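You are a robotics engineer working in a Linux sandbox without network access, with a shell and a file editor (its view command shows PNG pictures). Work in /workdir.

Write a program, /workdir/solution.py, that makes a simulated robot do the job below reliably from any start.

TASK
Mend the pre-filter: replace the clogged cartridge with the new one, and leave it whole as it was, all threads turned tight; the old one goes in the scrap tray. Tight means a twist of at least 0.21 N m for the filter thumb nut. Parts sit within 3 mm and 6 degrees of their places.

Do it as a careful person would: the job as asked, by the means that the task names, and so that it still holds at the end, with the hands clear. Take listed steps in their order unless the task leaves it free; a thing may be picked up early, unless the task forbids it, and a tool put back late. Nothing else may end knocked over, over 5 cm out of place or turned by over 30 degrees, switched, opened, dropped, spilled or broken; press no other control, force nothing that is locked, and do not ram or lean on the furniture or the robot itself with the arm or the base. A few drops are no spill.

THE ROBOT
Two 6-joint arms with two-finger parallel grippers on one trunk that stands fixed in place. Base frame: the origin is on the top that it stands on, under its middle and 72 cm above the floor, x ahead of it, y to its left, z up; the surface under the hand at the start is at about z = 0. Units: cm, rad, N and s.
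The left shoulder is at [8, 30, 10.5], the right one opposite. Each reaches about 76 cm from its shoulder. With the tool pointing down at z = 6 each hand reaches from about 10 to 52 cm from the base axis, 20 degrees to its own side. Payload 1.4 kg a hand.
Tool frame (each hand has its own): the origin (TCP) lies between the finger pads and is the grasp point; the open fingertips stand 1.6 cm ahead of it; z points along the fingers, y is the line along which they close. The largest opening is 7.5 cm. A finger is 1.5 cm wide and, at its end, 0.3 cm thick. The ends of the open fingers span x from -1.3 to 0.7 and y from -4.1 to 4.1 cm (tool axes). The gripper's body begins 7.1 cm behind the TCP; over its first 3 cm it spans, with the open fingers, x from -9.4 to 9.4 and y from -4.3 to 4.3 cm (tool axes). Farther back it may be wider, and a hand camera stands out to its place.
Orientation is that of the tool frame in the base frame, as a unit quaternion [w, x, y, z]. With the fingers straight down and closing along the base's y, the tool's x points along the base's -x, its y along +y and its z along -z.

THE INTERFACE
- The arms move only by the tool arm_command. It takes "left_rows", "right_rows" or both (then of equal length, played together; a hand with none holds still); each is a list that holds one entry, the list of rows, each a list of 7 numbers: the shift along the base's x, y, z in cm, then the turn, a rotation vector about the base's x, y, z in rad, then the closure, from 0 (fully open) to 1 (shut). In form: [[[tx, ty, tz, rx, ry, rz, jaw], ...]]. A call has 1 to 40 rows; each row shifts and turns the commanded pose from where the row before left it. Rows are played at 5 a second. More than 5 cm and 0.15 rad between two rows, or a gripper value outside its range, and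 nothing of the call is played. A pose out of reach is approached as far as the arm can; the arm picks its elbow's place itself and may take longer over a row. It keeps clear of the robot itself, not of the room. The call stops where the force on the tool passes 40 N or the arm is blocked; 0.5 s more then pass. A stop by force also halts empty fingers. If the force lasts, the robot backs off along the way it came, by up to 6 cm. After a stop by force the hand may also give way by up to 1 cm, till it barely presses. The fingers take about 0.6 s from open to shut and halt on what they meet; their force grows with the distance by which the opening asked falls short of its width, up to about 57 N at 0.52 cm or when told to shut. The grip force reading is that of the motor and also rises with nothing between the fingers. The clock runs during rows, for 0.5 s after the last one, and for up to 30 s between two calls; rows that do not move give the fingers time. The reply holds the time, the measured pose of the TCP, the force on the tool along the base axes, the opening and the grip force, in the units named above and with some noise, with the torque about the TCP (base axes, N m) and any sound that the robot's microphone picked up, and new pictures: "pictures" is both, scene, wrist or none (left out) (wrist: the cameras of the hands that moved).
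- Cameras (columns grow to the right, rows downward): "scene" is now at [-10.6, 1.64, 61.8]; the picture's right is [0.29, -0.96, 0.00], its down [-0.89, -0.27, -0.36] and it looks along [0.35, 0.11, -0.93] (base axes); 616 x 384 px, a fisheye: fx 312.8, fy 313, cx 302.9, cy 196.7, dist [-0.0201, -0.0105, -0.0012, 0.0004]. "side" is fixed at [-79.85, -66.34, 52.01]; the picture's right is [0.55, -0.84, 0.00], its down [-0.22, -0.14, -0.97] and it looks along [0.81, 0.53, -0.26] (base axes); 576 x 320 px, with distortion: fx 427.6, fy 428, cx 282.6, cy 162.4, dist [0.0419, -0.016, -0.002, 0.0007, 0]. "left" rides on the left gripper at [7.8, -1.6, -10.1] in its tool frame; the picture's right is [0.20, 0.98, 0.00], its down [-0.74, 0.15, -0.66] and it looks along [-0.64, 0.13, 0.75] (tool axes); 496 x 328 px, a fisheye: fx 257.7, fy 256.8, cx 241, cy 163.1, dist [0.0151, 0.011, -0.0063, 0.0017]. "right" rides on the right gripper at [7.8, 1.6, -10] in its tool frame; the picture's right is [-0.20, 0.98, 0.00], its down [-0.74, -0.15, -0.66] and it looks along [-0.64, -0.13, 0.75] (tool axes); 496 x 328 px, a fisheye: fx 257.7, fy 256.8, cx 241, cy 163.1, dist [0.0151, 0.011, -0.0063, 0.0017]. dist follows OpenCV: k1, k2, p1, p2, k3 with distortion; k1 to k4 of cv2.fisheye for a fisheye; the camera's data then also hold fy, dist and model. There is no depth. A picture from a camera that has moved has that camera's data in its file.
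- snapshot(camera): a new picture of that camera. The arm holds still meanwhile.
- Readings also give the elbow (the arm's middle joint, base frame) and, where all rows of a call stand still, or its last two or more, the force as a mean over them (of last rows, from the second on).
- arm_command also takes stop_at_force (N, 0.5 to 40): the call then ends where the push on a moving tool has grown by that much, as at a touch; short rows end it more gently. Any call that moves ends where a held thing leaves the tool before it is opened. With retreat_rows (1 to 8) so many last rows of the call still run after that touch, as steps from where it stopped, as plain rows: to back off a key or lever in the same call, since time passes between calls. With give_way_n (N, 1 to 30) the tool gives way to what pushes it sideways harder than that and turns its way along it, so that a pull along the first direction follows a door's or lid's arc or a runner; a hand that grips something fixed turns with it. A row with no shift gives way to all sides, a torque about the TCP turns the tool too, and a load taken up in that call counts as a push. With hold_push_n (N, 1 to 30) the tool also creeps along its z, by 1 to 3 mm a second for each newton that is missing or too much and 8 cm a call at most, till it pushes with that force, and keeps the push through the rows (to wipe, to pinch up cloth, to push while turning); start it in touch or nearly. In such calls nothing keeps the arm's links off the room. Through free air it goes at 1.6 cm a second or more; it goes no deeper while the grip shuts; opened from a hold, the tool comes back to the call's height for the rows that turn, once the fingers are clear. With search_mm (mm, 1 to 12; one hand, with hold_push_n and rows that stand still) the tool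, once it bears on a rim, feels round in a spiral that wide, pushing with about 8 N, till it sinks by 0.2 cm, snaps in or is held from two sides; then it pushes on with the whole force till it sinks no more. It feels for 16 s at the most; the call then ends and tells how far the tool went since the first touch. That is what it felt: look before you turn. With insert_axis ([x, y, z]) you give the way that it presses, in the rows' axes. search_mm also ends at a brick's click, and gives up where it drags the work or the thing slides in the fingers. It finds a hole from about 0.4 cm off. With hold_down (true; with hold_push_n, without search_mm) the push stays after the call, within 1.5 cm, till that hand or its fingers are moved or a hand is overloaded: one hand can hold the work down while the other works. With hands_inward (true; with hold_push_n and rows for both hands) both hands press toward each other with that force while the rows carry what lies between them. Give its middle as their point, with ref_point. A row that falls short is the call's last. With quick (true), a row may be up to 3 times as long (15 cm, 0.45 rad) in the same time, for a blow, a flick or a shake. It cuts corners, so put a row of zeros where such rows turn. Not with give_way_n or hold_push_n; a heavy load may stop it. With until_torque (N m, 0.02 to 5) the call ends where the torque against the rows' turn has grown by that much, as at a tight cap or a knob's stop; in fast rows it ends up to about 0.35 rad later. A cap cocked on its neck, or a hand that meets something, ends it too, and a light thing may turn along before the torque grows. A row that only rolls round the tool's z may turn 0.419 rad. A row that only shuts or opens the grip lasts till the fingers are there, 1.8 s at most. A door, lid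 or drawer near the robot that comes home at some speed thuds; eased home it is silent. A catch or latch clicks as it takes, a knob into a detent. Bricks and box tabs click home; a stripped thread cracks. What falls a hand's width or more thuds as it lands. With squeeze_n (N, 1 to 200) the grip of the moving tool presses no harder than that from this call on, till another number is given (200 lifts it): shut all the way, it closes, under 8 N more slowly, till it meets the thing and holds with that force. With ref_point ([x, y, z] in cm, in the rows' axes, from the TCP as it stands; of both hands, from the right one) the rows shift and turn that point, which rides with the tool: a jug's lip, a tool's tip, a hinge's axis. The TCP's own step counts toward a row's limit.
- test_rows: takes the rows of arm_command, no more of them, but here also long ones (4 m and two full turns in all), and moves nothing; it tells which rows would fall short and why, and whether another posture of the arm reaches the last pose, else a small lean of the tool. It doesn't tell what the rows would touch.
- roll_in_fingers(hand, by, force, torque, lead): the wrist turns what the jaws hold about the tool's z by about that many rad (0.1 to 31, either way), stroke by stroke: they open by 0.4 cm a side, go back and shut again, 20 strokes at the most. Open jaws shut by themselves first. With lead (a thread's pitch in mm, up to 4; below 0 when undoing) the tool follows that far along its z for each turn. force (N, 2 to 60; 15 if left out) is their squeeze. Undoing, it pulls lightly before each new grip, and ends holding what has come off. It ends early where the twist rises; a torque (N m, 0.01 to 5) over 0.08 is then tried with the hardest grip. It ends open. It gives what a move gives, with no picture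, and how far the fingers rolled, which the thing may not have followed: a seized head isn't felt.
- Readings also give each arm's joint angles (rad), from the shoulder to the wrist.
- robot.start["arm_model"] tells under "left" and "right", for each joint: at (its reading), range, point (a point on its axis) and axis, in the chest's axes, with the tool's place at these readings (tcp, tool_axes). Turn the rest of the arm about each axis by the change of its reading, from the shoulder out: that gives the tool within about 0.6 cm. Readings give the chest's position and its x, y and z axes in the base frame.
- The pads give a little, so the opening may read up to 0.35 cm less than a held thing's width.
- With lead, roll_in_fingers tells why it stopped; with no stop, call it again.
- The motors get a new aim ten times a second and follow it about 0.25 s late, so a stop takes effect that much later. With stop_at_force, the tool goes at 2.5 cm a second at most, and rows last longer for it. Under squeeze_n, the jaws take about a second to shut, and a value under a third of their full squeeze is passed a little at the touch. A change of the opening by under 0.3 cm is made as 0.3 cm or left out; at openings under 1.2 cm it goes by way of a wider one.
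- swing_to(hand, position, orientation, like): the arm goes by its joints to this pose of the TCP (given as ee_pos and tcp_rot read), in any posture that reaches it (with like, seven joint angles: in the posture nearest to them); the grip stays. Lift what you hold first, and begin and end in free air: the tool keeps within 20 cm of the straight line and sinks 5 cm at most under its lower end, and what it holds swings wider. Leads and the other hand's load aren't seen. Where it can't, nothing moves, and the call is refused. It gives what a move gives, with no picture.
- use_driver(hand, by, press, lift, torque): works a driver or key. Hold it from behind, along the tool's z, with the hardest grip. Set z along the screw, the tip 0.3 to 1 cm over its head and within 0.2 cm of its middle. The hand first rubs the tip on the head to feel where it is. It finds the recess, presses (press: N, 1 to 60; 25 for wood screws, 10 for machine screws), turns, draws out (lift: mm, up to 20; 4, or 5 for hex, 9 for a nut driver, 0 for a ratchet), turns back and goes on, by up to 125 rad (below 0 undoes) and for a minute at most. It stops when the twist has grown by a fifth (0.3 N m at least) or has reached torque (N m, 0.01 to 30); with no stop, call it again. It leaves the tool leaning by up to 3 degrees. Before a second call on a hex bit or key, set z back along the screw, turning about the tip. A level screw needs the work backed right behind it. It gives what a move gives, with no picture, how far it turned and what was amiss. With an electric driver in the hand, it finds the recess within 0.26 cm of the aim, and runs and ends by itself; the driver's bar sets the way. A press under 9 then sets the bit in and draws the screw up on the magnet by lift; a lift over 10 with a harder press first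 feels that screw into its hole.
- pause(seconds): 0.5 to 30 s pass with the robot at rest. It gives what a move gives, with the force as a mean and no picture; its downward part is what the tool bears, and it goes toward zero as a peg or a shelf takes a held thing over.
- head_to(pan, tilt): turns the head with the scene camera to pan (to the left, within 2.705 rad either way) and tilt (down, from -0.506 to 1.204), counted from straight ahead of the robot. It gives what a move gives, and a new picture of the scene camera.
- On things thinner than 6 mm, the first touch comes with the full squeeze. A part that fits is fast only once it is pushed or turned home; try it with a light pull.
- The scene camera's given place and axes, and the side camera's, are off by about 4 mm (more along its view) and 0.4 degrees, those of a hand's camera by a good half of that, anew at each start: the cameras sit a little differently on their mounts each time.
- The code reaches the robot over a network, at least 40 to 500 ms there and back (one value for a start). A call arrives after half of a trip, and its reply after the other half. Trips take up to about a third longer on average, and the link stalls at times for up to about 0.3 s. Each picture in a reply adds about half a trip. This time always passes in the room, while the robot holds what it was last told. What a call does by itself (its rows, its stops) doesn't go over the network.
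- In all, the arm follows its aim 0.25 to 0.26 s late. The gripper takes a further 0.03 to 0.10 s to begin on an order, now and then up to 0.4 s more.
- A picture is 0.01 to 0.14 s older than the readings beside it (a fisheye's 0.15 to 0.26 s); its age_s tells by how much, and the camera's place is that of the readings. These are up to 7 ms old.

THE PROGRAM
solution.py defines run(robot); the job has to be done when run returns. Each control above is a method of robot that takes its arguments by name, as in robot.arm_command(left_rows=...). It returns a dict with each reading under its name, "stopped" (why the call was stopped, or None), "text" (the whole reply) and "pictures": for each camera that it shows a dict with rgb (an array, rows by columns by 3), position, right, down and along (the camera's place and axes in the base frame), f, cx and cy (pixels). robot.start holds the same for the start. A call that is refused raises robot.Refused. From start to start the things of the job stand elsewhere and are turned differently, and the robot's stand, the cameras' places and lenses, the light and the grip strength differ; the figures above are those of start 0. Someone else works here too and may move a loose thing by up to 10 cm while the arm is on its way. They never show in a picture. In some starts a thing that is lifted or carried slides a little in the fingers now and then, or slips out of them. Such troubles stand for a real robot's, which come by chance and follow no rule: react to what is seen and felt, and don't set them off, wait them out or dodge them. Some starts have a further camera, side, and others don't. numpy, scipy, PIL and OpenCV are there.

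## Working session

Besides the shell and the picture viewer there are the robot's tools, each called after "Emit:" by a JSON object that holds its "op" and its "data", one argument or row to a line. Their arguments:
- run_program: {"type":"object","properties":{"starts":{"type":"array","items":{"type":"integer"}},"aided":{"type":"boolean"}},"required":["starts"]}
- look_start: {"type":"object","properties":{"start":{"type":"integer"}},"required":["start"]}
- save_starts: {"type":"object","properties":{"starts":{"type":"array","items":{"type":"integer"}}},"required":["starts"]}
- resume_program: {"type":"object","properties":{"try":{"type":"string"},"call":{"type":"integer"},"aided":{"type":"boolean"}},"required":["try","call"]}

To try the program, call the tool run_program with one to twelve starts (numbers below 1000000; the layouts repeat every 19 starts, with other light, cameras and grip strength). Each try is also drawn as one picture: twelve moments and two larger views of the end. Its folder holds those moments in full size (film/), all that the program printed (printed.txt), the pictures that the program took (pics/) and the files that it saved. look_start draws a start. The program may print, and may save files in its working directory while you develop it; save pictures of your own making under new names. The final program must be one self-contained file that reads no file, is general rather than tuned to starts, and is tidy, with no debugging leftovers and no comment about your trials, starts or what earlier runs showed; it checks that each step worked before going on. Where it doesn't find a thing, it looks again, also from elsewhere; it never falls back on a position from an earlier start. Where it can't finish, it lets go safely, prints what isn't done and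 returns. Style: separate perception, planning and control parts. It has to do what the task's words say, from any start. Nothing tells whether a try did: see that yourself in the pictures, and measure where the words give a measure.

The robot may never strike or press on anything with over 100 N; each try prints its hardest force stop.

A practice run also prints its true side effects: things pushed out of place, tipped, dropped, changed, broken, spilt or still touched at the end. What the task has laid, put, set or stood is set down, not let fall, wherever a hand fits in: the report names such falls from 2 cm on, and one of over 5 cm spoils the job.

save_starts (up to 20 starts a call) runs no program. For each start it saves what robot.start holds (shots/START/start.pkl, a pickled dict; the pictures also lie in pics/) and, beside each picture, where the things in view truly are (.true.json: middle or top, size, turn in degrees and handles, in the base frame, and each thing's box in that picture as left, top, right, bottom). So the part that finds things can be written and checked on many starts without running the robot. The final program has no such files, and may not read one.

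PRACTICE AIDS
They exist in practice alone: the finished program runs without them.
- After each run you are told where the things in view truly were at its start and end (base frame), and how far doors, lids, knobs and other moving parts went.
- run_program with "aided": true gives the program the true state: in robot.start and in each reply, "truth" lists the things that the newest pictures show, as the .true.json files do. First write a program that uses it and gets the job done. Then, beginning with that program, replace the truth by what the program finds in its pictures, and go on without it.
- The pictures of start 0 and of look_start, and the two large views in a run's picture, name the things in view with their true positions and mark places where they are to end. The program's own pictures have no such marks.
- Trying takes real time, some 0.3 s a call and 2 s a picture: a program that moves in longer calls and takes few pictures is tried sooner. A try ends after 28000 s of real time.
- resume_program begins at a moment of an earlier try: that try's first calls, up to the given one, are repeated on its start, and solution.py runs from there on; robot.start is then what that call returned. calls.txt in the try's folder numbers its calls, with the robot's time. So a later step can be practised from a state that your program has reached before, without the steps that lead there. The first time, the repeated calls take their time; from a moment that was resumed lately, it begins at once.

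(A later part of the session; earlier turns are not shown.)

View /workdir/tmp/a.png

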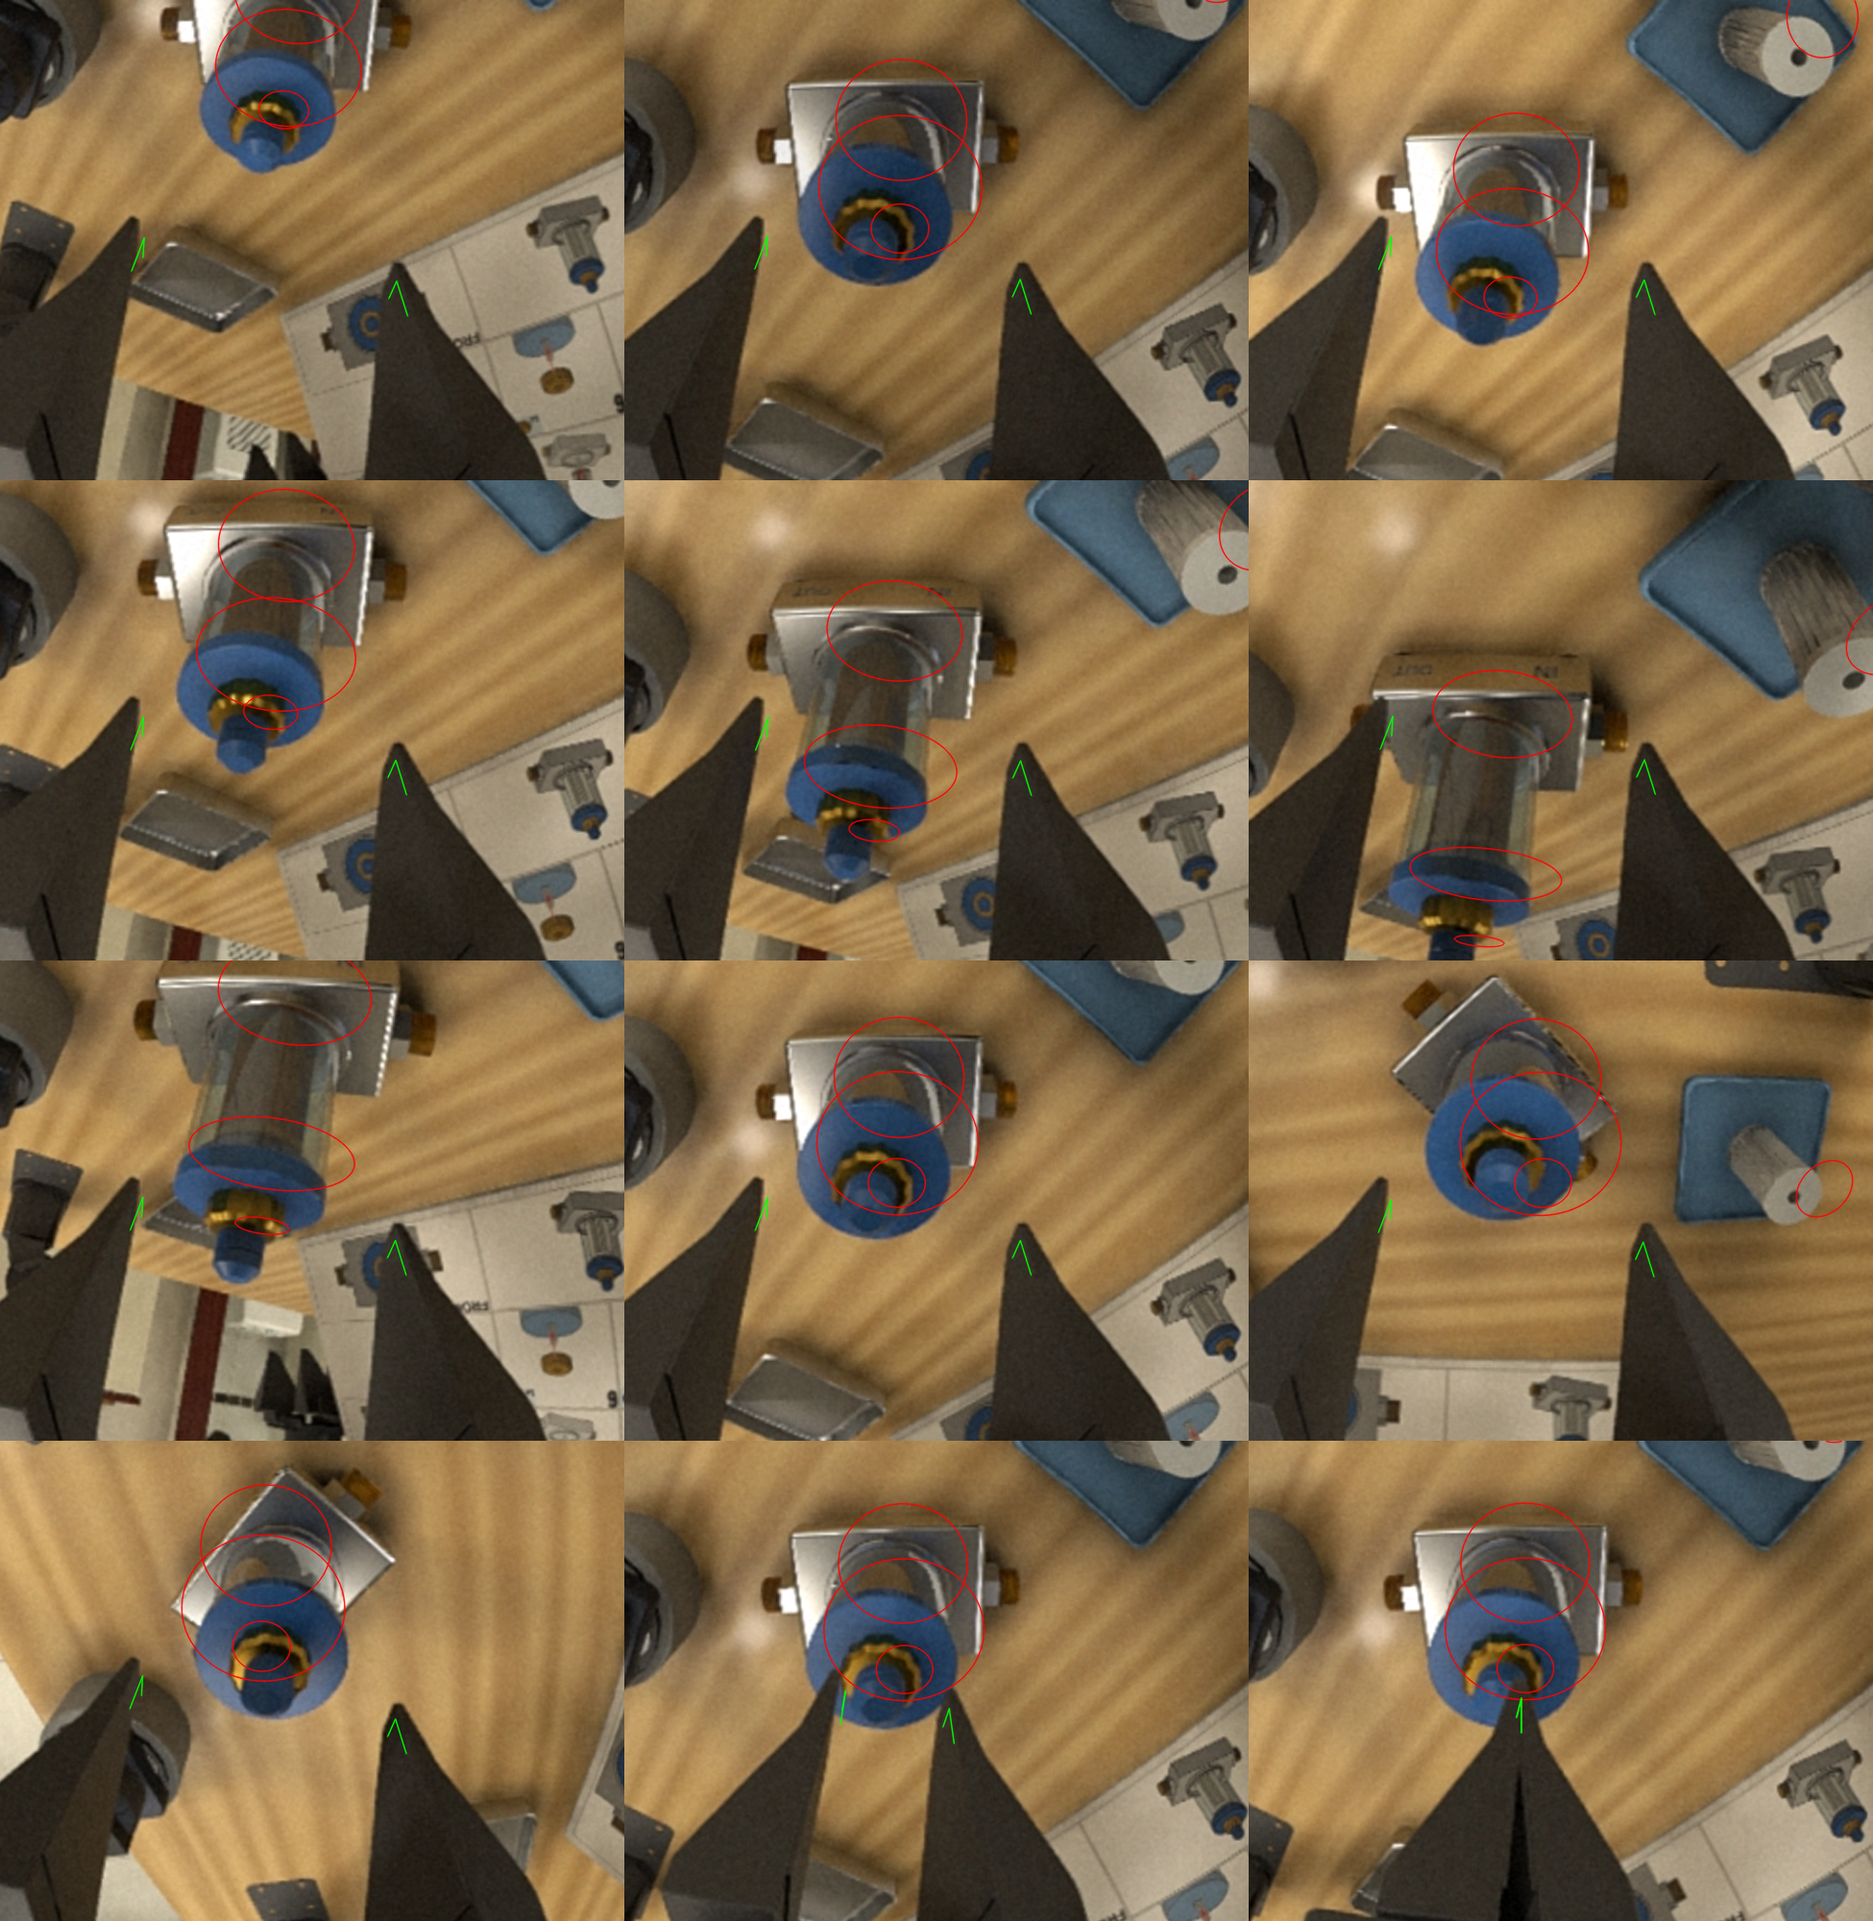

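```bash
cd /workdir/dev && cat > edge.py <<'EOF'
from cam import *
from scipy.ndimage import map_coordinates, gaussian_filter1d
from scipy.optimize import least_squares
def Rz(a): return Rot.from_euler('z',a).as_matrix()
def hit_cyl(o,X,c,r,z0,z1):
    d=X-o; oc=o[:2]-np.array(c[:2]); a=(d[:,:2]**2).sum(1)+1e-12; b=d[:,:2]@oc; cc=oc@oc-r*r
    disc=b*b-a*cc; s=np.sqrt(np.maximum(disc,0)); t0=(-b-s)/a; t1=(-b+s)/a
    dz=np.where(np.abs(d[:,2])<1e-9,1e-9,d[:,2]); ta=(z0-o[2])/dz; tb=(z1-o[2])/dz
    lo=np.maximum(np.maximum(t0,np.minimum(ta,tb)),0); hi=np.minimum(np.minimum(t1,np.maximum(ta,tb)),0.995)
    return (disc>0)&(lo<hi)
def hit_box(o,X,c,yaw,lo,hi):
    R=Rz(yaw); oo=(o-[c[0],c[1],0])@R; d=(X-o)@R; d=np.where(np.abs(d)<1e-9,1e-9,d)
    ta=(np.array(lo)-oo)/d; tb=(np.array(hi)-oo)/d
    return np.maximum(np.minimum(ta,tb).max(1),0)<np.minimum(np.maximum(ta,tb).min(1),0.995)
def profile(img,uv,n,half,step=0.5):
    s=np.arange(-half,half+1e-6,step); t=np.c_[-n[:,1],n[:,0]]
    out=0
    for k in (-1,0,1):
        P=(uv[:,None]+s[None,:,None]*n[:,None]+k*t[:,None]).astype(np.float32)
        out=out+cv2.remap(img,P[...,0],P[...,1],cv2.INTER_CUBIC,borderMode=cv2.BORDER_REPLICATE)
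    return s,out/3
def peak(s,g):
    i=np.clip(g.argmax(1),1,len(s)-2); k=np.arange(len(g)); a,b,c=g[k,i-1],g[k,i],g[k,i+1]
    den=a-2*b+c; off=np.where(den<-1e-9,0.5*(a-c)/np.where(den<-1e-9,den,-1),0)
    return s[i]+np.clip(off,-1,1)*(s[1]-s[0]),b
EOF
cat > sfm.py <<'EOF'
from cam import *
import pickle,sys
from scipy.optimize import least_squares
from scipy.sparse import lil_matrix
def feats(c,mask):
    g=cv2.cvtColor(c.rgb,cv2.COLOR_RGB2GRAY); g=cv2.resize(g,None,fx=2,fy=2,interpolation=cv2.INTER_CUBIC)
    k,d=cv2.SIFT_create(contrastThreshold=0.02,enable_precise_upscale=True).detectAndCompute(g,cv2.resize(mask,None,fx=2,fy=2))
    d=np.sqrt(d/d.sum(1,keepdims=True))
    return (np.array([x.pt for x in k])+0.5)/2-0.5,d
EOF
cd /workdir && cat > solution.py <<'EOF'
import numpy as np, pickle, os, sys, time
from scipy.spatial.transform import Rotation as Rot
DOWN=np.diag([-1.,1,-1])
def tool(yaw,pitch=0,roll=0):
    return Rot.from_euler('z',yaw).as_matrix()@Rot.from_euler('y',-pitch).as_matrix()@DOWN@Rot.from_euler('z',roll).as_matrix()
def q2R(q): return Rot.from_quat([q[1],q[2],q[3],q[0]]).as_matrix()
def run(robot):
    log=[robot.start]
    st=robot.start
    T={x['name']:x for x in st['truth'] if 'centre' in x}
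    c=np.array(T['filter cover']['centre'])
    state={'p':np.array(st['left_ee_pos']),'R':q2R(st['left_tcp_rot'])}
    def go(p,R,jaw=0,pic='wrist',still=2):
        d=np.array(p)-state['p']; w=Rot.from_matrix(R@state['R'].T).as_rotvec()
        n=int(max(1,np.ceil(np.linalg.norm(d)/2.5),np.ceil(np.linalg.norm(w)/0.12)))
        rows=[[*(d/n),*(w/n),jaw]]*n+[[0,0,0,0,0,0,jaw]]*still
        kw={'pictures':pic} if pic else {}
        r=robot.arm_command(left_rows=[[[float(x) for x in a] for a in rows]],**kw)
        state['p']=np.array(p,float); state['R']=R
        print('goal',np.round(p,2),'err',np.round(np.array(r['left_ee_pos'])-p,2),np.round(np.degrees(Rot.from_matrix(q2R(r['left_tcp_rot'])@R.T).as_rotvec()),2),'F',r['left_contact_force'],r['left_ft_torque'],r['stopped'],r['time'])
        r['cmd']=(np.array(p),R)
        log.append(r)
        return r
    r=go([30,29.5,22],tool(0,0.4),pic=None)
    az=np.arctan2(c[1]-30,c[0]-6); u=np.array([np.cos(az),np.sin(az),0]); v=np.cross([0,0,1],u); o=np.array([c[0],c[1],0])
    go(o+[0,0,22]-2*u,tool(az,0.3))
    rng=np.random.default_rng(0)
    for i in range(14):
        pitch=rng.uniform(0,0.45); z=rng.uniform(16.8,17+pitch*8); 
        go(o+[0,0,z]+rng.uniform(-6,-1)*u+rng.uniform(-5,5)*v,tool(az+rng.uniform(-.1,.1),pitch,rng.uniform(-0.7,0.7)))
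    base=o+[0,0,17]-2.5*u
    for d in [u,-u,v,-v,np.array([0,0,0.4]),np.array([0,0,-0.3])]:
        go(base+2*d,tool(az,0.1),pic=None,still=0)
        go(base,tool(az,0.1))
    for a in (0.3,-0.3):
        go(base,tool(az,0.1,a),pic=None,still=0)
        go(base,tool(az,0.1))
    go(o+[0,0,17]-7*u,tool(az,0.1))
    for i in range(8):
        go(o+[0,0,rng.uniform(9,14)]+rng.uniform(-10,-7)*u+rng.uniform(-4,2)*v,tool(az+rng.uniform(-.1,.1),rng.uniform(0.1,0.5),rng.uniform(-0.4,0.4)))
    go(o+[0,0,17]-7*u,tool(az,0.1))
    # small steps
    for k in range(8): go(state['p']+0.1*u,state['R'],pic=None,still=0)
    for k in range(8): go(state['p']-0.1*u,state['R'],pic=None,still=0)
    for k in range(8): go(state['p']+0.1*v,state['R'],pic=None,still=0)
    for k in range(8): go(state['p']-0.1*v,state['R'],pic=None,still=0)
    for k in range(8): go(state['p']+[0,0,-0.1],state['R'],pic=None,still=0)
    pickle.dump(log,open('log.pkl','wb'))
EOF
```

```text
(no output)
```

Emit:
{"op": "run_program", "data": {
  "starts": [0,2,17],
  "aided": true
}}

```text
start 0: the program ran to its end; ended at 107 s after 82 calls; force stops 0; side effects: none; picture: runs/003_start0/film.png
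truly, at the start (base frame, cm): water filter base middle [14.1, 8.5, 6.6], turned -145.0 degrees; new cartridge middle [19.8, 23.6, 3.5], turned -91.0 degrees; filter barrel middle [14.1, 8.5, 6.6], turned -145.0 degrees; filter cover middle [14.1, 8.5, 10.3], turned -145.0 degrees; filter thumb nut middle [14.1, 8.5, 11.7], turned -145.0 degrees; rod cap middle [14.1, 8.5, 13.3], turned -145.0 degrees; clogged cartridge middle [14.1, 8.5, 6.0], turned -145.0 degrees; scrap tray top [22.9, -19.2, 0.4], turned -92.0 degrees; scrap tray middle [22.9, -19.2, 1.3], turned -92.0 degrees; blue cartridge tray middle [19.8, 23.6, 1.1], turned -91.0 degrees; water filter leaflet middle [45.7, -0.5, 13.3], turned -99.0 degrees; flat batteries drawer middle [67.7, 18.8, 30.4], slid to 0.0 (shut 0.0, open 9.0); massager frame middle [22.5, -34.0, -16.2], turned -90.0 degrees; toothbrush station base middle [20.5, 23.0, -18.0], turned -90.0 degrees; spare pegs drawer middle [67.7, 9.6, 30.4], slid to 0.0 (shut 0.0, open 9.0); odds and ends drawer middle [67.7, -8.8, 30.4], slid to 0.0 (shut 0.0, open 9.0)
truly, at the end (base frame, cm): water filter base middle [14.1, 8.5, 6.6], turned -145.0 degrees; new cartridge middle [19.8, 23.6, 3.5], turned -91.0 degrees; filter barrel middle [14.1, 8.5, 6.6], turned -145.0 degrees; filter cover middle [14.1, 8.5, 10.3], turned -145.0 degrees; filter thumb nut middle [14.1, 8.5, 11.7], turned -145.0 degrees; rod cap middle [14.1, 8.5, 13.3], turned -145.0 degrees; clogged cartridge middle [14.1, 8.5, 6.0], turned -145.0 degrees; scrap tray top [22.9, -19.2, 0.4], turned -92.0 degrees; blue cartridge tray middle [19.8, 23.6, 1.1], turned -91.0 degrees; scrap tray middle [22.9, -19.2, 1.3], turned -92.0 degrees; water filter leaflet middle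 [45.7, -0.5, 13.3], turned -99.0 degrees; massager frame middle [22.5, -34.0, -16.2], turned -90.0 degrees; toothbrush station base middle [20.5, 23.0, -18.0], turned -90.0 degrees; odds and ends drawer middle [67.7, -8.8, 30.4], slid to 0.0 (shut 0.0, open 9.0); rechargeable battery middle [66.3, -10.5, 38.1], turned 90.0 degrees; lantern base middle [21.5, -7.0, -17.8], turned -90.0 degrees
truly, parts that move: flat batteries drawer slides from 0 (shut) to 90 (open) mm: 0 at the start, 0 to 0 on the way, 0 at the end; spare pegs drawer slides from 0 (shut) to 90 (open) mm: 0 at the start, 0 to 0 on the way, 0 at the end; odds and ends drawer slides from 0 (shut) to 90 (open) mm: 0 at the start, 0 to 0 on the way, 0 at the end
goal [12.01 15.19 17.  ] err [ 0.18 -0.33 -0.18] [ 0.04 -0.43  0.09] F [-0.7, -0.7, 0.4] [-0.06, -0.06, 0.03] None 89.9
goal [12.1  15.23 17.  ] err [ 0.22 -0.33 -0.19] [ 0.04 -0.42  0.18] F [-0.2, -1.3, 0.6] [-0.04, -0.03, 0.0] None 90.7
goal [12.19 15.26 17.  ] err [ 0.17 -0.33 -0.19] [ 0.04 -0.43  0.09] F [-0.7, -1.2, 0.9] [0.0, -0.05, 0.01] None 91.5
goal [12.29 15.3  17.  ] err [ 0.17 -0.23 -0.17] [ 0.2  -0.4   0.18] F [-0.4, -1.7, -0.1] [0.01, -0.07, 0.04] None 92.4
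goal [12.38 15.33 17.  ] err [ 0.11 -0.24 -0.17] [ 0.2  -0.4   0.09] F [-0.3, -1.8, 0.6] [-0.03, 0.0, 0.04] None 93.2
goal [12.29 15.3  17.  ] err [ 0.2  -0.21 -0.17] [ 0.2  -0.4   0.09] F [-0.8, -1.4, 0.6] [-0.01, -0.04, 0.04] None 94.1
goal [12.19 15.26 17.  ] err [ 0.27 -0.19 -0.16] [ 0.2  -0.4   0.02] F [0.2, -1.3, -0.1] [-0.01, -0.04, -0.02] None 94.9
goal [12.1  15.23 17.  ] err [ 0.36 -0.16 -0.16] [ 0.2  -0.4   0.02] F [-0.4, -0.1, 0.4] [0.02, -0.01, -0.03] None 95.7
goal [12.01 15.19 17.  ] err [ 0.44 -0.13 -0.16] [ 0.2  -0.4   0.02] F [1.1, -1.3, 0.0] [0.01, -0.04, -0.01] None 96.6
goal [11.91 15.16 17.  ] err [ 0.5  -0.12 -0.16] [ 0.2  -0.41 -0.07] F [1.7, -0.5, 0.4] [0.05, -0.03, 0.0] None 97.4
goal [11.82 15.12 17.  ] err [ 0.5  -0.12 -0.15] [ 0.17 -0.24  0.08] F [1.5, -0.2, 0.0] [-0.02, 0.0, -0.04] None 98.3
goal [11.73 15.09 17.  ] err [ 0.4  -0.21 -0.16] [ 0.01 -0.28 -0.08] F [0.5, -1.2, -0.1] [-0.01, -0.02, -0.06] None 99.1
goal [11.63 15.05 17.  ] err [ 0.36 -0.22 -0.15] [ 0.01 -0.28 -0.08] F [2.4, -0.4, -0.2] [0.02, -0.02, -0.02] None 99.9
goal [11.63 15.05 16.9 ] err [ 0.35 -0.23 -0.06] [ 0.01 -0.27  0.02] F [1.2, -1.1, 1.0] [0.0, 0.0, -0.04] None 100.8
goal [11.63 15.05 16.8 ] err [ 0.34 -0.22  0.05] [ 0.01 -0.27  0.02] F [1.1, -1.7, 1.7] [0.01, -0.02, -0.01] None 101.8
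goal [11.63 15.05 16.7 ] err [ 0.34 -0.22  0.14] [ 0.01 -0.27  0.02] F [2.9, -1.8, 1.9] [0.01, 0.02, -0.03] None 102.7
goal [11.63 15.05 16.6 ] err [ 0.31 -0.12  0.1 ] [ 0.23 -0.15  0.01] F [1.2, -2.0, 2.1] [0.03, -0.02, -0.02] None 103.5
goal [11.63 15.05 16.5 ] err [ 0.29 -0.06  0.16] [ 0.3  -0.06  0.01] F [2.3, -1.4, 2.4] [0.04, -0.02, -0.01] None 104.3
goal [11.63 15.05 16.4 ] err [0.22 0.04 0.13] [ 0.62 -0.   -0.08] F [1.3, -1.5, 2.6] [0.04, 0.01, -0.04] None 105.2
goal [11.63 15.05 16.3 ] err [ 0.18 -0.    0.09] [ 0.62 -0.   -0.08] F [1.5, -0.8, 1.7] [0.04, 0.02, 0.01] None 106.0
goal [11.63 15.05 16.2 ] err [ 0.2  -0.05  0.17] [ 0.4  -0.12 -0.08] F [1.7, -1.9, 1.5] [0.04, -0.05, 0.01] None 106.8

start 2: the program ran to its end; ended at 118 s after 82 calls; force stops 0; side effects: none; picture: runs/003_start2/film.png
truly, at the start (base frame, cm): water filter base middle [17.2, 9.6, 6.6], turned -61.0 degrees; new cartridge middle [20.5, 30.0, 3.5], turned -90.0 degrees; filter barrel middle [17.2, 9.6, 6.6], turned -61.0 degrees; filter cover middle [17.2, 9.6, 10.3], turned -61.0 degrees; filter thumb nut middle [17.2, 9.6, 11.7], turned -61.0 degrees; rod cap middle [17.2, 9.6, 13.3], turned -61.0 degrees; clogged cartridge middle [17.2, 9.6, 6.0], turned -61.0 degrees; scrap tray top [20.5, -20.0, 0.4], turned -90.0 degrees; blue cartridge tray middle [20.5, 30.0, 1.1], turned -90.0 degrees; scrap tray middle [20.5, -20.0, 1.3], turned -90.0 degrees; water filter leaflet middle [47.5, 0.4, 13.3], turned -85.0 degrees; flat batteries drawer middle [67.7, 18.8, 30.4], slid to 0.0 (shut 0.0, open 9.0); massager frame middle [22.5, -34.0, -16.2], turned -90.0 degrees; toothbrush station base middle [20.5, 23.0, -18.0], turned -90.0 degrees; spare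 pegs drawer middle [67.7, 9.6, 30.4], slid to 0.0 (shut 0.0, open 9.0); odds and ends drawer middle [67.7, -8.8, 30.4], slid to 0.0 (shut 0.0, open 9.0)
truly, at the end (base frame, cm): water filter base middle [17.2, 9.6, 6.6], turned -61.0 degrees; new cartridge middle [20.5, 30.0, 3.5], turned -90.0 degrees; filter barrel middle [17.2, 9.6, 6.6], turned -61.0 degrees; filter cover middle [17.2, 9.6, 10.3], turned -61.0 degrees; filter thumb nut middle [17.2, 9.6, 11.7], turned -61.0 degrees; rod cap middle [17.2, 9.6, 13.3], turned -61.0 degrees; clogged cartridge middle [17.2, 9.6, 6.0], turned -61.0 degrees; scrap tray top [20.5, -20.0, 0.4], turned -90.0 degrees; blue cartridge tray middle [20.5, 30.0, 1.1], turned -90.0 degrees; scrap tray middle [20.5, -20.0, 1.3], turned -90.0 degrees; water filter leaflet middle [47.5, 0.4, 13.3], turned -85.0 degrees; massager frame middle [22.5, -34.0, -16.2], turned -90.0 degrees; toothbrush station base middle [20.5, 23.0, -18.0], turned -90.0 degrees; odds and ends drawer middle [67.7, -8.8, 30.4], slid to 0.0 (shut 0.0, open 9.0); rechargeable battery middle [66.3, -10.5, 38.1], turned 90.0 degrees; lantern base middle [21.5, -7.0, -17.8], turned -90.0 degrees
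truly, parts that move: flat batteries drawer slides from 0 (shut) to 90 (open) mm: 0 at the start, 0 to 0 on the way, 0 at the end; spare pegs drawer slides from 0 (shut) to 90 (open) mm: 0 at the start, 0 to 0 on the way, 0 at the end; odds and ends drawer slides from 0 (shut) to 90 (open) mm: 0 at the start, 0 to 0 on the way, 0 at the end
7.5
goal [14.18 15.93 17.  ] err [ 0.27 -0.33 -0.11] [ 0.16 -0.49  0.22] F [0.3, -2.0, 0.7] [0.02, -0.06, 0.03] None 98.4
goal [14.27 15.98 17.  ] err [ 0.29 -0.3  -0.11] [ 0.16 -0.49  0.22] F [0.1, -1.3, 0.5] [0.01, -0.06, 0.06] None 99.4
goal [14.36 16.02 17.  ] err [ 0.22 -0.31 -0.08] [ 0.01 -0.53  0.12] F [0.0, -2.8, 1.0] [-0.05, -0.03, 0.01] None 100.4
goal [14.44 16.07 17.  ] err [ 0.26 -0.3  -0.06] [ 0.   -0.53  0.21] F [0.8, -1.9, 1.8] [0.0, -0.03, 0.02] None 101.3
goal [14.53 16.12 17.  ] err [ 0.23 -0.31 -0.07] [ 0.01 -0.53  0.12] F [-0.3, -1.8, 1.8] [-0.02, -0.05, 0.03] None 102.3
goal [14.44 16.07 17.  ] err [ 0.35 -0.24 -0.07] [ 0.01 -0.53  0.12] F [-0.4, -1.2, 0.5] [0.0, 0.0, 0.05] None 103.2
goal [14.36 16.02 17.  ] err [ 0.41 -0.19 -0.07] [ 0.01 -0.54 -0.04] F [0.6, -1.5, 0.3] [-0.02, -0.08, 0.02] None 104.2
goal [14.27 15.98 17.  ] err [ 0.45 -0.17 -0.08] [ 0.01 -0.54 -0.14] F [0.9, -1.5, -0.4] [0.01, -0.02, 0.04] None 105.2
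goal [14.18 15.93 17.  ] err [ 0.53 -0.12 -0.07] [ 0.02 -0.55 -0.3 ] F [1.5, -0.3, 0.4] [-0.03, -0.07, -0.02] None 106.1
goal [14.09 15.88 17.  ] err [ 0.53 -0.14 -0.09] [ 0.02 -0.55 -0.3 ] F [1.8, -1.7, 0.8] [0.02, -0.02, -0.04] None 107.0
goal [14.01 15.83 17.  ] err [ 0.52 -0.13 -0.07] [ 0.02 -0.55 -0.3 ] F [2.0, -2.1, 1.9] [0.01, -0.05, -0.02] None 108.0
goal [13.92 15.78 17.  ] err [ 0.41 -0.17 -0.09] [-0.08 -0.5  -0.46] F [0.3, -1.8, 0.4] [0.01, -0.05, -0.02] None 108.9
goal [13.83 15.74 17.  ] err [ 0.49 -0.14 -0.09] [-0.08 -0.49 -0.3 ] F [2.1, -1.0, 2.1] [0.01, -0.06, -0.05] None 109.9
goal [13.83 15.74 16.9 ] err [ 0.42 -0.18  0.02] [-0.08 -0.5  -0.46] F [1.5, -1.4, 1.9] [-0.01, -0.05, -0.05] None 110.9
goal [13.83 15.74 16.8 ] err [ 0.36 -0.13  0.05] [ 0.07 -0.45 -0.3 ] F [1.9, -1.1, 2.1] [0.01, -0.03, -0.03] None 111.8
goal [13.83 15.74 16.7 ] err [ 0.31 -0.11  0.1 ] [ 0.14 -0.36 -0.4 ] F [2.4, -0.6, 2.3] [0.02, -0.01, -0.02] None 112.8
goal [13.83 15.74 16.6 ] err [ 0.28 -0.08  0.13] [ 0.25 -0.16 -0.31] F [1.5, -2.1, 2.4] [0.03, 0.0, -0.02] None 113.7
goal [13.83 15.74 16.5 ] err [0.21 0.04 0.1 ] [ 0.46 -0.02 -0.31] F [1.6, -0.8, 2.0] [0.06, 0.0, -0.02] None 114.7
goal [13.83 15.74 16.4 ] err [0.19 0.07 0.15] [ 0.62  0.02 -0.31] F [1.2, -0.8, 3.0] [0.04, 0.01, -0.04] None 115.7
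goal [13.83 15.74 16.3 ] err [0.17 0.08 0.11] [ 0.62  0.02 -0.31] F [0.8, -2.0, 2.6] [0.07, -0.01, -0.02] None 116.6
goal [13.83 15.74 16.2 ] err [0.16 0.1  0.16] [ 0.62  0.02 -0.31] F [0.9, -1.1, 1.5] [0.05, 0.01, -0.02] None 117.5

start 17: the program ran to its end; ended at 104 s after 82 calls; force stops 0; side effects: none; picture: runs/003_start17/film.png
truly, at the start (base frame, cm): water filter base middle [18.7, 2.7, 6.6], turned -75.0 degrees; new cartridge middle [20.5, 30.0, 3.5], turned -90.0 degrees; filter barrel middle [18.7, 2.7, 6.6], turned -75.0 degrees; filter cover middle [18.7, 2.7, 10.3], turned -75.0 degrees; filter thumb nut middle [18.7, 2.7, 11.7], turned -75.0 degrees; rod cap middle [18.7, 2.7, 13.3], turned -75.0 degrees; clogged cartridge middle [18.7, 2.7, 6.0], turned -75.0 degrees; scrap tray top [20.5, -20.0, 0.4], turned -90.0 degrees; blue cartridge tray middle [20.5, 30.0, 1.1], turned -90.0 degrees; scrap tray middle [20.5, -20.0, 1.3], turned -90.0 degrees; water filter leaflet middle [44.6, 1.2, 13.3], turned -94.0 degrees; flat batteries drawer middle [67.7, 18.8, 30.4], slid to 0.0 (shut 0.0, open 9.0); odds and ends drawer middle [67.7, -8.8, 30.4], slid to 0.0 (shut 0.0, open 9.0); spare pegs drawer middle [67.7, 9.6, 30.4], slid to 0.0 (shut 0.0, open 9.0); coat buttons drawer middle [67.7, 18.8, 37.0], slid to 0.0 (shut 0.0, open 9.0); rechargeable battery middle [66.3, -10.5, 38.1], turned 90.0 degrees
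truly, at the end (base frame, cm): water filter base middle [18.7, 2.7, 6.6], turned -75.0 degrees; new cartridge middle [20.5, 30.0, 3.5], turned -90.0 degrees; filter barrel middle [18.7, 2.7, 6.6], turned -75.0 degrees; filter cover middle [18.7, 2.7, 10.3], turned -75.0 degrees; filter thumb nut middle [18.7, 2.7, 11.7], turned -75.0 degrees; rod cap middle [18.7, 2.7, 13.3], turned -75.0 degrees; clogged cartridge middle [18.7, 2.7, 6.0], turned -75.0 degrees; scrap tray top [20.5, -20.0, 0.4], turned -90.0 degrees; blue cartridge tray middle [20.5, 30.0, 1.1], turned -90.0 degrees; scrap tray middle [20.5, -20.0, 1.3], turned -90.0 degrees; water filter leaflet middle [44.6, 1.2, 13.3], turned -94.0 degrees; odds and ends drawer middle [67.7, -8.8, 30.4], slid to 0.0 (shut 0.0, open 9.0); rechargeable battery middle [66.3, -10.5, 38.1], turned 90.0 degrees; spare batteries drawer middle [67.7, -8.8, 37.0], slid to 0.0 (shut 0.0, open 9.0); rubber bands drawer middle [67.7, 0.4, 30.4], slid to 0.0 (shut 0.0, open 9.0)
truly, parts that move: flat batteries drawer slides from 0 (shut) to 90 (open) mm: 0 at the start, 0 to 0 on the way, 0 at the end; odds and ends drawer slides from 0 (shut) to 90 (open) mm: 0 at the start, 0 to 0 on the way, 0 at the end; spare pegs drawer slides from 0 (shut) to 90 (open) mm: 0 at the start, 0 to 0 on the way, 0 at the end; coat buttons drawer slides from 0 (shut) to 90 (open) mm: 0 at the start, 0 to 0 on the way, 0 at the end; spare batteries drawer slides from 0 (shut) to 90 (open) mm: 0 at the start, 0 to 0 on the way, 0 at the end; rubber bands drawer slides from 0 (shut) to 90 (open) mm: 0 at the start, 0 to 0 on the way, 0 at the end
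 [16.11  9.22 17.  ] err [-0.11 -0.44 -0.18] [ 0.03 -0.13  0.16] F [-0.2, -2.2, 1.0] [0.02, -0.03, 0.04] None 87.7
goal [16.2   9.26 17.  ] err [-0.08 -0.41 -0.2 ] [ 0.03 -0.13  0.16] F [-0.6, -1.9, 0.1] [-0.08, 0.01, 0.02] None 88.5
goal [16.29  9.3  17.  ] err [-0.09 -0.39 -0.21] [ 0.03 -0.13  0.16] F [0.1, -2.0, 0.6] [-0.02, 0.0, 0.05] None 89.4
goal [16.38  9.34 17.  ] err [-0.06 -0.37 -0.18] [ 0.03 -0.13  0.16] F [-0.1, -1.4, 0.6] [-0.01, -0.02, 0.03] None 90.2
goal [16.47  9.38 17.  ] err [-0.05 -0.36 -0.2 ] [ 0.03 -0.13  0.16] F [1.3, -1.2, 0.1] [-0.08, 0.0, -0.01] None 91.0
goal [16.38  9.34 17.  ] err [ 0.04 -0.33 -0.2 ] [ 0.13 -0.19  0.16] F [-0.3, -1.6, 1.0] [-0.05, -0.06, 0.02] None 91.8
goal [16.29  9.3  17.  ] err [ 0.11 -0.31 -0.2 ] [ 0.13 -0.2   0.01] F [0.2, -1.7, 0.7] [-0.02, -0.02, 0.0] None 92.6
goal [16.2   9.26 17.  ] err [ 0.18 -0.28 -0.2 ] [ 0.13 -0.2   0.01] F [0.1, -1.4, -0.2] [0.0, -0.04, -0.03] None 93.4
goal [16.11  9.22 17.  ] err [ 0.22 -0.25 -0.19] [ 0.13 -0.2   0.01] F [0.7, -2.3, 0.6] [-0.01, -0.04, -0.01] None 94.2
goal [16.02  9.17 17.  ] err [ 0.29 -0.22 -0.19] [ 0.13 -0.21 -0.15] F [1.0, -1.4, 0.3] [-0.06, -0.01, -0.03] None 95.0
goal [15.93  9.13 17.  ] err [ 0.36 -0.19 -0.19] [ 0.13 -0.21 -0.15] F [1.2, -0.7, 1.0] [-0.01, -0.03, -0.01] None 95.8
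goal [15.84  9.09 17.  ] err [ 0.33 -0.22 -0.18] [ 0.09 -0.05 -0.16] F [1.4, -1.2, 1.1] [-0.01, -0.04, -0.06] None 96.6
goal [15.75  9.05 17.  ] err [ 0.31 -0.24 -0.18] [ 0.09 -0.05 -0.16] F [1.8, -2.5, 1.2] [-0.06, -0.02, -0.02] None 97.5
goal [15.75  9.05 16.9 ] err [ 0.3  -0.26 -0.09] [ 0.09 -0.04 -0.  ] F [2.8, -2.0, 0.6] [-0.07, 0.01, -0.05] None 98.3
goal [15.75  9.05 16.8 ] err [ 0.29 -0.28  0.  ] [ 0.03 -0.14  0.  ] F [2.4, -2.3, 2.1] [0.01, -0.02, -0.02] None 99.1
goal [15.75  9.05 16.7 ] err [ 0.24 -0.18 -0.03] [ 0.25 -0.01  0.  ] F [1.9, -2.8, 1.9] [-0.01, -0.03, -0.06] None 99.9
goal [15.75  9.05 16.6 ] err [ 0.24 -0.18  0.06] [ 0.25 -0.01  0.  ] F [1.5, -1.8, 1.9] [0.0, 0.03, -0.05] None 100.7
goal [15.75  9.05 16.5 ] err [ 0.23 -0.12  0.1 ] [ 0.47  0.13 -0.  ] F [1.6, -1.4, 1.6] [0.05, 0.02, -0.02] None 101.5
goal [15.75  9.05 16.4 ] err [ 0.21 -0.09  0.15] [ 0.47  0.12 -0.1 ] F [1.9, -2.0, 1.3] [0.05, -0.02, -0.04] None 102.3
goal [15.75  9.05 16.3 ] err [ 0.16 -0.01  0.09] [ 0.69  0.25 -0.1 ] F [2.3, -2.0, 1.8] [0.05, -0.01, -0.06] None 103.1
goal [15.75  9.05 16.2 ] err [ 0.13 -0.02  0.03] [ 0.85  0.29 -0.1 ] F [2.0, -2.2, 1.7] [0.04, 0.01, -0.05] None 103.9
```

```bash
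cd /workdir && ls runs dev && head -48 runs/003_start0/printed.txt | cut -c1-170
```

```text
dev:
cam.py
edge.py
kin.py
mont.py
o1.py
sfm.py

runs:
002_start0
003_start0
003_start17
003_start2
goal [30.  29.5 22. ] err [ 0.39 -0.08 -0.01] [-0.43 -0.04 -0.2 ] F [2.2, -0.1, 1.3] [-0.03, 0.02, 0.01] None 2.2
goal [13.39 10.37 22.  ] err [ 0.25  0.04 -0.21] [-0.06  0.22  0.5 ] F [0.1, 2.8, -3.4] [-0.03, -0.02, 0.03] None 5.5
goal [ 7.53 12.22 17.47] err [-0.09 -0.07  0.08] [0.44 0.78 0.69] F [0.3, -2.3, 3.1] [0.04, 0.06, 0.0] None 7.6
goal [17.01 13.11 18.54] err [-0.42  0.45 -0.46] [ 1.21  0.13 -0.8 ] F [-2.8, 1.4, -3.3] [0.04, -0.01, -0.02] None 10.9
goal [10.24  9.56 16.91] err [-0.09 -0.08  0.14] [0.56 0.86 0.48] F [0.8, -1.8, 1.8] [0.05, 0.06, 0.02] None 13.4
goal [ 8.52 12.66 17.34] err [ 0.15  0.25 -0.15] [-0.14 -0.5   1.04] F [-0.4, 2.7, -3.7] [-0.02, -0.04, 0.01] None 15.1
goal [18.24 11.14 17.73] err [-0.49  0.68 -0.21] [1.4  0.12 0.24] F [-2.9, 0.9, -2.9] [0.05, 0.01, 0.02] None 17.0
goal [14.3  14.26 17.84] err [ 0.43 -0.52  0.15] [-0.3  -0.67 -0.81] F [0.2, -2.1, 1.1] [0.0, -0.06, -0.02] None 18.9
goal [12.3   9.24 18.53] err [-0.12  0.1  -0.39] [-0.34  0.26 -0.26] F [-0.1, 3.1, -2.8] [-0.03, -0.01, -0.05] None 20.6
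goal [16.33 13.66 17.59] err [ 0.07 -0.08  0.19] [0.65 0.08 0.48] F [-0.1, -1.7, 2.6] [0.04, -0.01, 0.03] None 22.8
goal [10.93  9.51 17.22] err [ 0.28  0.19 -0.17] [-0.19 -0.06 -0.39] F [0.1, 3.6, -2.2] [-0.03, -0.03, 0.0] None 25.5
goal [15.55 13.05 17.01] err [ 0.15 -0.24  0.09] [0.76 0.04 0.31] F [0.5, -2.9, 1.4] [0.07, -0.02, 0.02] None 27.2
goal [12.9  13.97 17.13] err [ 0.02 -0.35  0.08] [-0.09  0.69  0.85] F [1.3, -2.2, 2.0] [0.02, 0.07, -0.02] None 29.9
goal [ 8.94 11.02 17.67] err [-0.15  0.14 -0.36] [-0.1   0.86  0.89] F [1.0, 2.2, -2.2] [-0.03, 0.03, 0.05] None 31.6
goal [12.17 11.51 18.5 ] err [-0.24 -0.1  -0.01] [0.35 0.67 0.07] F [-0.7, -2.1, 1.9] [0.08, 0.0, 0.01] None 33.1
goal [13.3  10.56 18.46] err [0.04 0.07 0.21] [ 0.74 -0.06 -1.05] F [-1.0, -2.0, 2.2] [0.05, -0.01, 0.0] None 34.8
goal [13.92  8.97 17.  ] err [ 0.12 -0.04 -0.21] [-0.29 -0.82 -1.62] F [-1.0, 3.0, -2.9] [-0.04, -0.03, 0.0] None 36.6
goal [13.22 10.84 17.  ] err [ 0.24 -0.67  0.08] [-0.39 -0.72 -0.89] F [-0.5, -2.0, 0.7] [-0.01, -0.06, -0.02] None 37.9
goal [12.51 12.71 17.  ] err [ 0.35 -0.81  0.29] [-0.72 -0.76 -0.55] F [-0.1, -2.1, 1.8] [-0.06, -0.06, 0.04] None 38.8
goal [13.22 10.84 17.  ] err [-0.07  0.45 -0.29] [ 1.14 -0.09 -0.48] F [-1.2, 2.2, -2.3] [0.02, -0.03, -0.04] None 40.0
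goal [15.09 11.54 17.  ] err [-0.21  0.28 -0.12] [ 0.73 -0.18  0.92] F [-1.7, 2.3, -2.2] [0.0, 0.01, 0.04] None 40.9
goal [13.22 10.84 17.  ] err [ 0.22  0.25 -0.08] [ 0.5   0.22 -0.25] F [1.3, 1.4, -0.6] [0.0, 0.01, -0.06] None 42.1
goal [11.35 10.13 17.  ] err [ 0.3   0.24 -0.04] [ 0.3   0.47 -1.1 ] F [0.1, 1.2, -0.4] [0.02, 0.01, -0.04] None 43.1
goal [13.22 10.84 17.  ] err [ 0.    0.16 -0.07] [0.43 0.14 0.07] F [-0.5, 0.0, 0.1] [0.02, 0.0, 0.02] None 44.3
goal [13.22 10.84 17.8 ] err [ 0.11 -0.05 -0.38] [-0.27 -0.08 -0.09] F [-1.8, 1.4, -2.0] [-0.03, -0.02, 0.05] None 45.2
goal [13.22 10.84 17.  ] err [ 0.12 -0.07  0.32] [-0.33 -0.17 -0.09] F [-0.6, -1.2, 1.7] [-0.01, 0.06, 0.02] None 46.5
goal [13.22 10.84 16.4 ] err [0.04 0.02 0.26] [ 0.27  0.1  -0.09] F [-0.1, -1.6, 1.2] [0.01, 0.0, -0.02] None 47.4
goal [13.22 10.84 17.  ] err [ 0.05 -0.09 -0.35] [ 0.05 -0.02 -0.09] F [-1.2, 1.3, -2.0] [-0.04, -0.03, 0.0] None 48.6
goal [13.22 10.84 17.  ] err [ 0.04 -0.08 -0.3 ] [0.26 0.6  2.28] F [0.8, 0.7, -1.8] [-0.02, 0.0, 0.0] None 49.9
goal [13.22 10.84 17.  ] err [-0.02  0.11 -0.3 ] [ 0.36  0.15 -1.08] F [-1.1, -0.1, -1.0] [0.02, 0.01, -0.02] None 51.6
goal [13.22 10.84 17.  ] err [ 0.09  0.06 -0.29] [ 0.55 -0.18 -2.38] F [-1.7, 0.3, -2.1] [-0.04, -0.03, -0.02] None 52.9
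goal [13.22 10.84 17.  ] err [ 0.2   0.16 -0.31] [0.32 0.24 0.89] F [-0.1, 0.5, -0.7] [0.03, -0.02, 0.04] None 54.5
goal [11.63 15.05 17.  ] err [ 0.36 -0.56  0.1 ] [-0.82 -0.24  0.32] F [-0.1, -1.6, 1.8] [-0.03, -0.06, 0.05] None 56.0
goal [11.6  15.89 11.07] err [ 0.19 -0.13  0.23] [0.62 0.85 0.51] F [0.8, -2.5, 1.3] [0.05, 0.05, 0.0] None 57.8
goal [ 7.94 13.76 13.64] err [-0.01  0.11  0.19] [ 0.28  0.65 -0.13] F [1.3, -1.1, 1.9] [0.07, 0.0, -0.04] None 59.7
goal [12.86 15.6   9.74] err [0.15 0.1  0.53] [-0.24 -0.7  -0.43] F [-0.8, -0.2, 1.5] [0.09, 0.0, -0.01] None 62.0
goal [ 9.3  14.42 13.01] err [-0.11  0.01 -0.48] [0.04 0.93 0.76] F [0.8, 0.9, -2.7] [-0.03, 0.05, 0.02] None 64.3
goal [11.06 15.69  9.2 ] err [0.17 0.13 0.31] [ 0.51 -0.25 -0.58] F [-1.2, -0.9, 2.1] [0.06, -0.02, -0.02] None 66.6
goal [12.59 16.97 12.79] err [ 0.08  0.31 -0.62] [ 0.52 -0.01  0.43] F [-1.5, -1.9, -1.5] [-0.05, -0.07, 0.05] None 68.1
goal [12.71 17.28 10.72] err [ 0.01  0.24 -0.42] [ 0.02  0.3  -0.37] F [-0.2, 2.0, -2.9] [-0.03, 0.0, -0.03] None 69.6
goal [ 7.77 16.08 13.44] err [ 0.12  0.1  -0.69] [ 0.95  0.73 -0.01] F [2.7, 0.5, -2.4] [-0.04, -0.01, -0.02] None 71.3
goal [11.63 15.05 17.  ] err [ 0.02  0.08 -0.56] [-0.05 -0.36  0.08] F [-2.5, 1.3, -2.1] [-0.02, -0.08, 0.01] None 73.0
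goal [11.67 14.96 17.  ] err [ 0.02  0.03 -0.48] [-0.05 -0.36  0.08] F [-1.1, 0.9, -2.0] [-0.05, -0.02, 0.0] None 74.0
goal [11.7  14.86 17.  ] err [ 0.09  0.13 -0.47] [ 0.04 -0.42  0.18] F [-3.0, 1.7, -2.7] [-0.03, -0.06, 0.0] None 74.8
goal [11.74 14.77 17.  ] err [ 0.07  0.17 -0.49] [ 0.2  -0.4   0.09] F [-1.3, 1.0, -3.1] [-0.02, -0.02, -0.02] None 75.6
goal [11.77 14.68 17.  ] err [ 0.08  0.19 -0.39] [ 0.04 -0.43  0.09] F [-1.4, 2.8, -3.4] [0.0, -0.06, 0.01] None 76.5
goal [11.81 14.58 17.  ] err [ 0.06  0.25 -0.42] [ 0.2  -0.4   0.09] F [-0.8, 1.3, -2.5] [-0.02, -0.01, 0.03] None 77.3
goal [11.84 14.49 17.  ] err [ 0.09  0.24 -0.44] [ 0.27 -0.3   0.09] F [-1.5, 1.3, -3.3] [0.0, -0.03, 0.06] None 78.1
```

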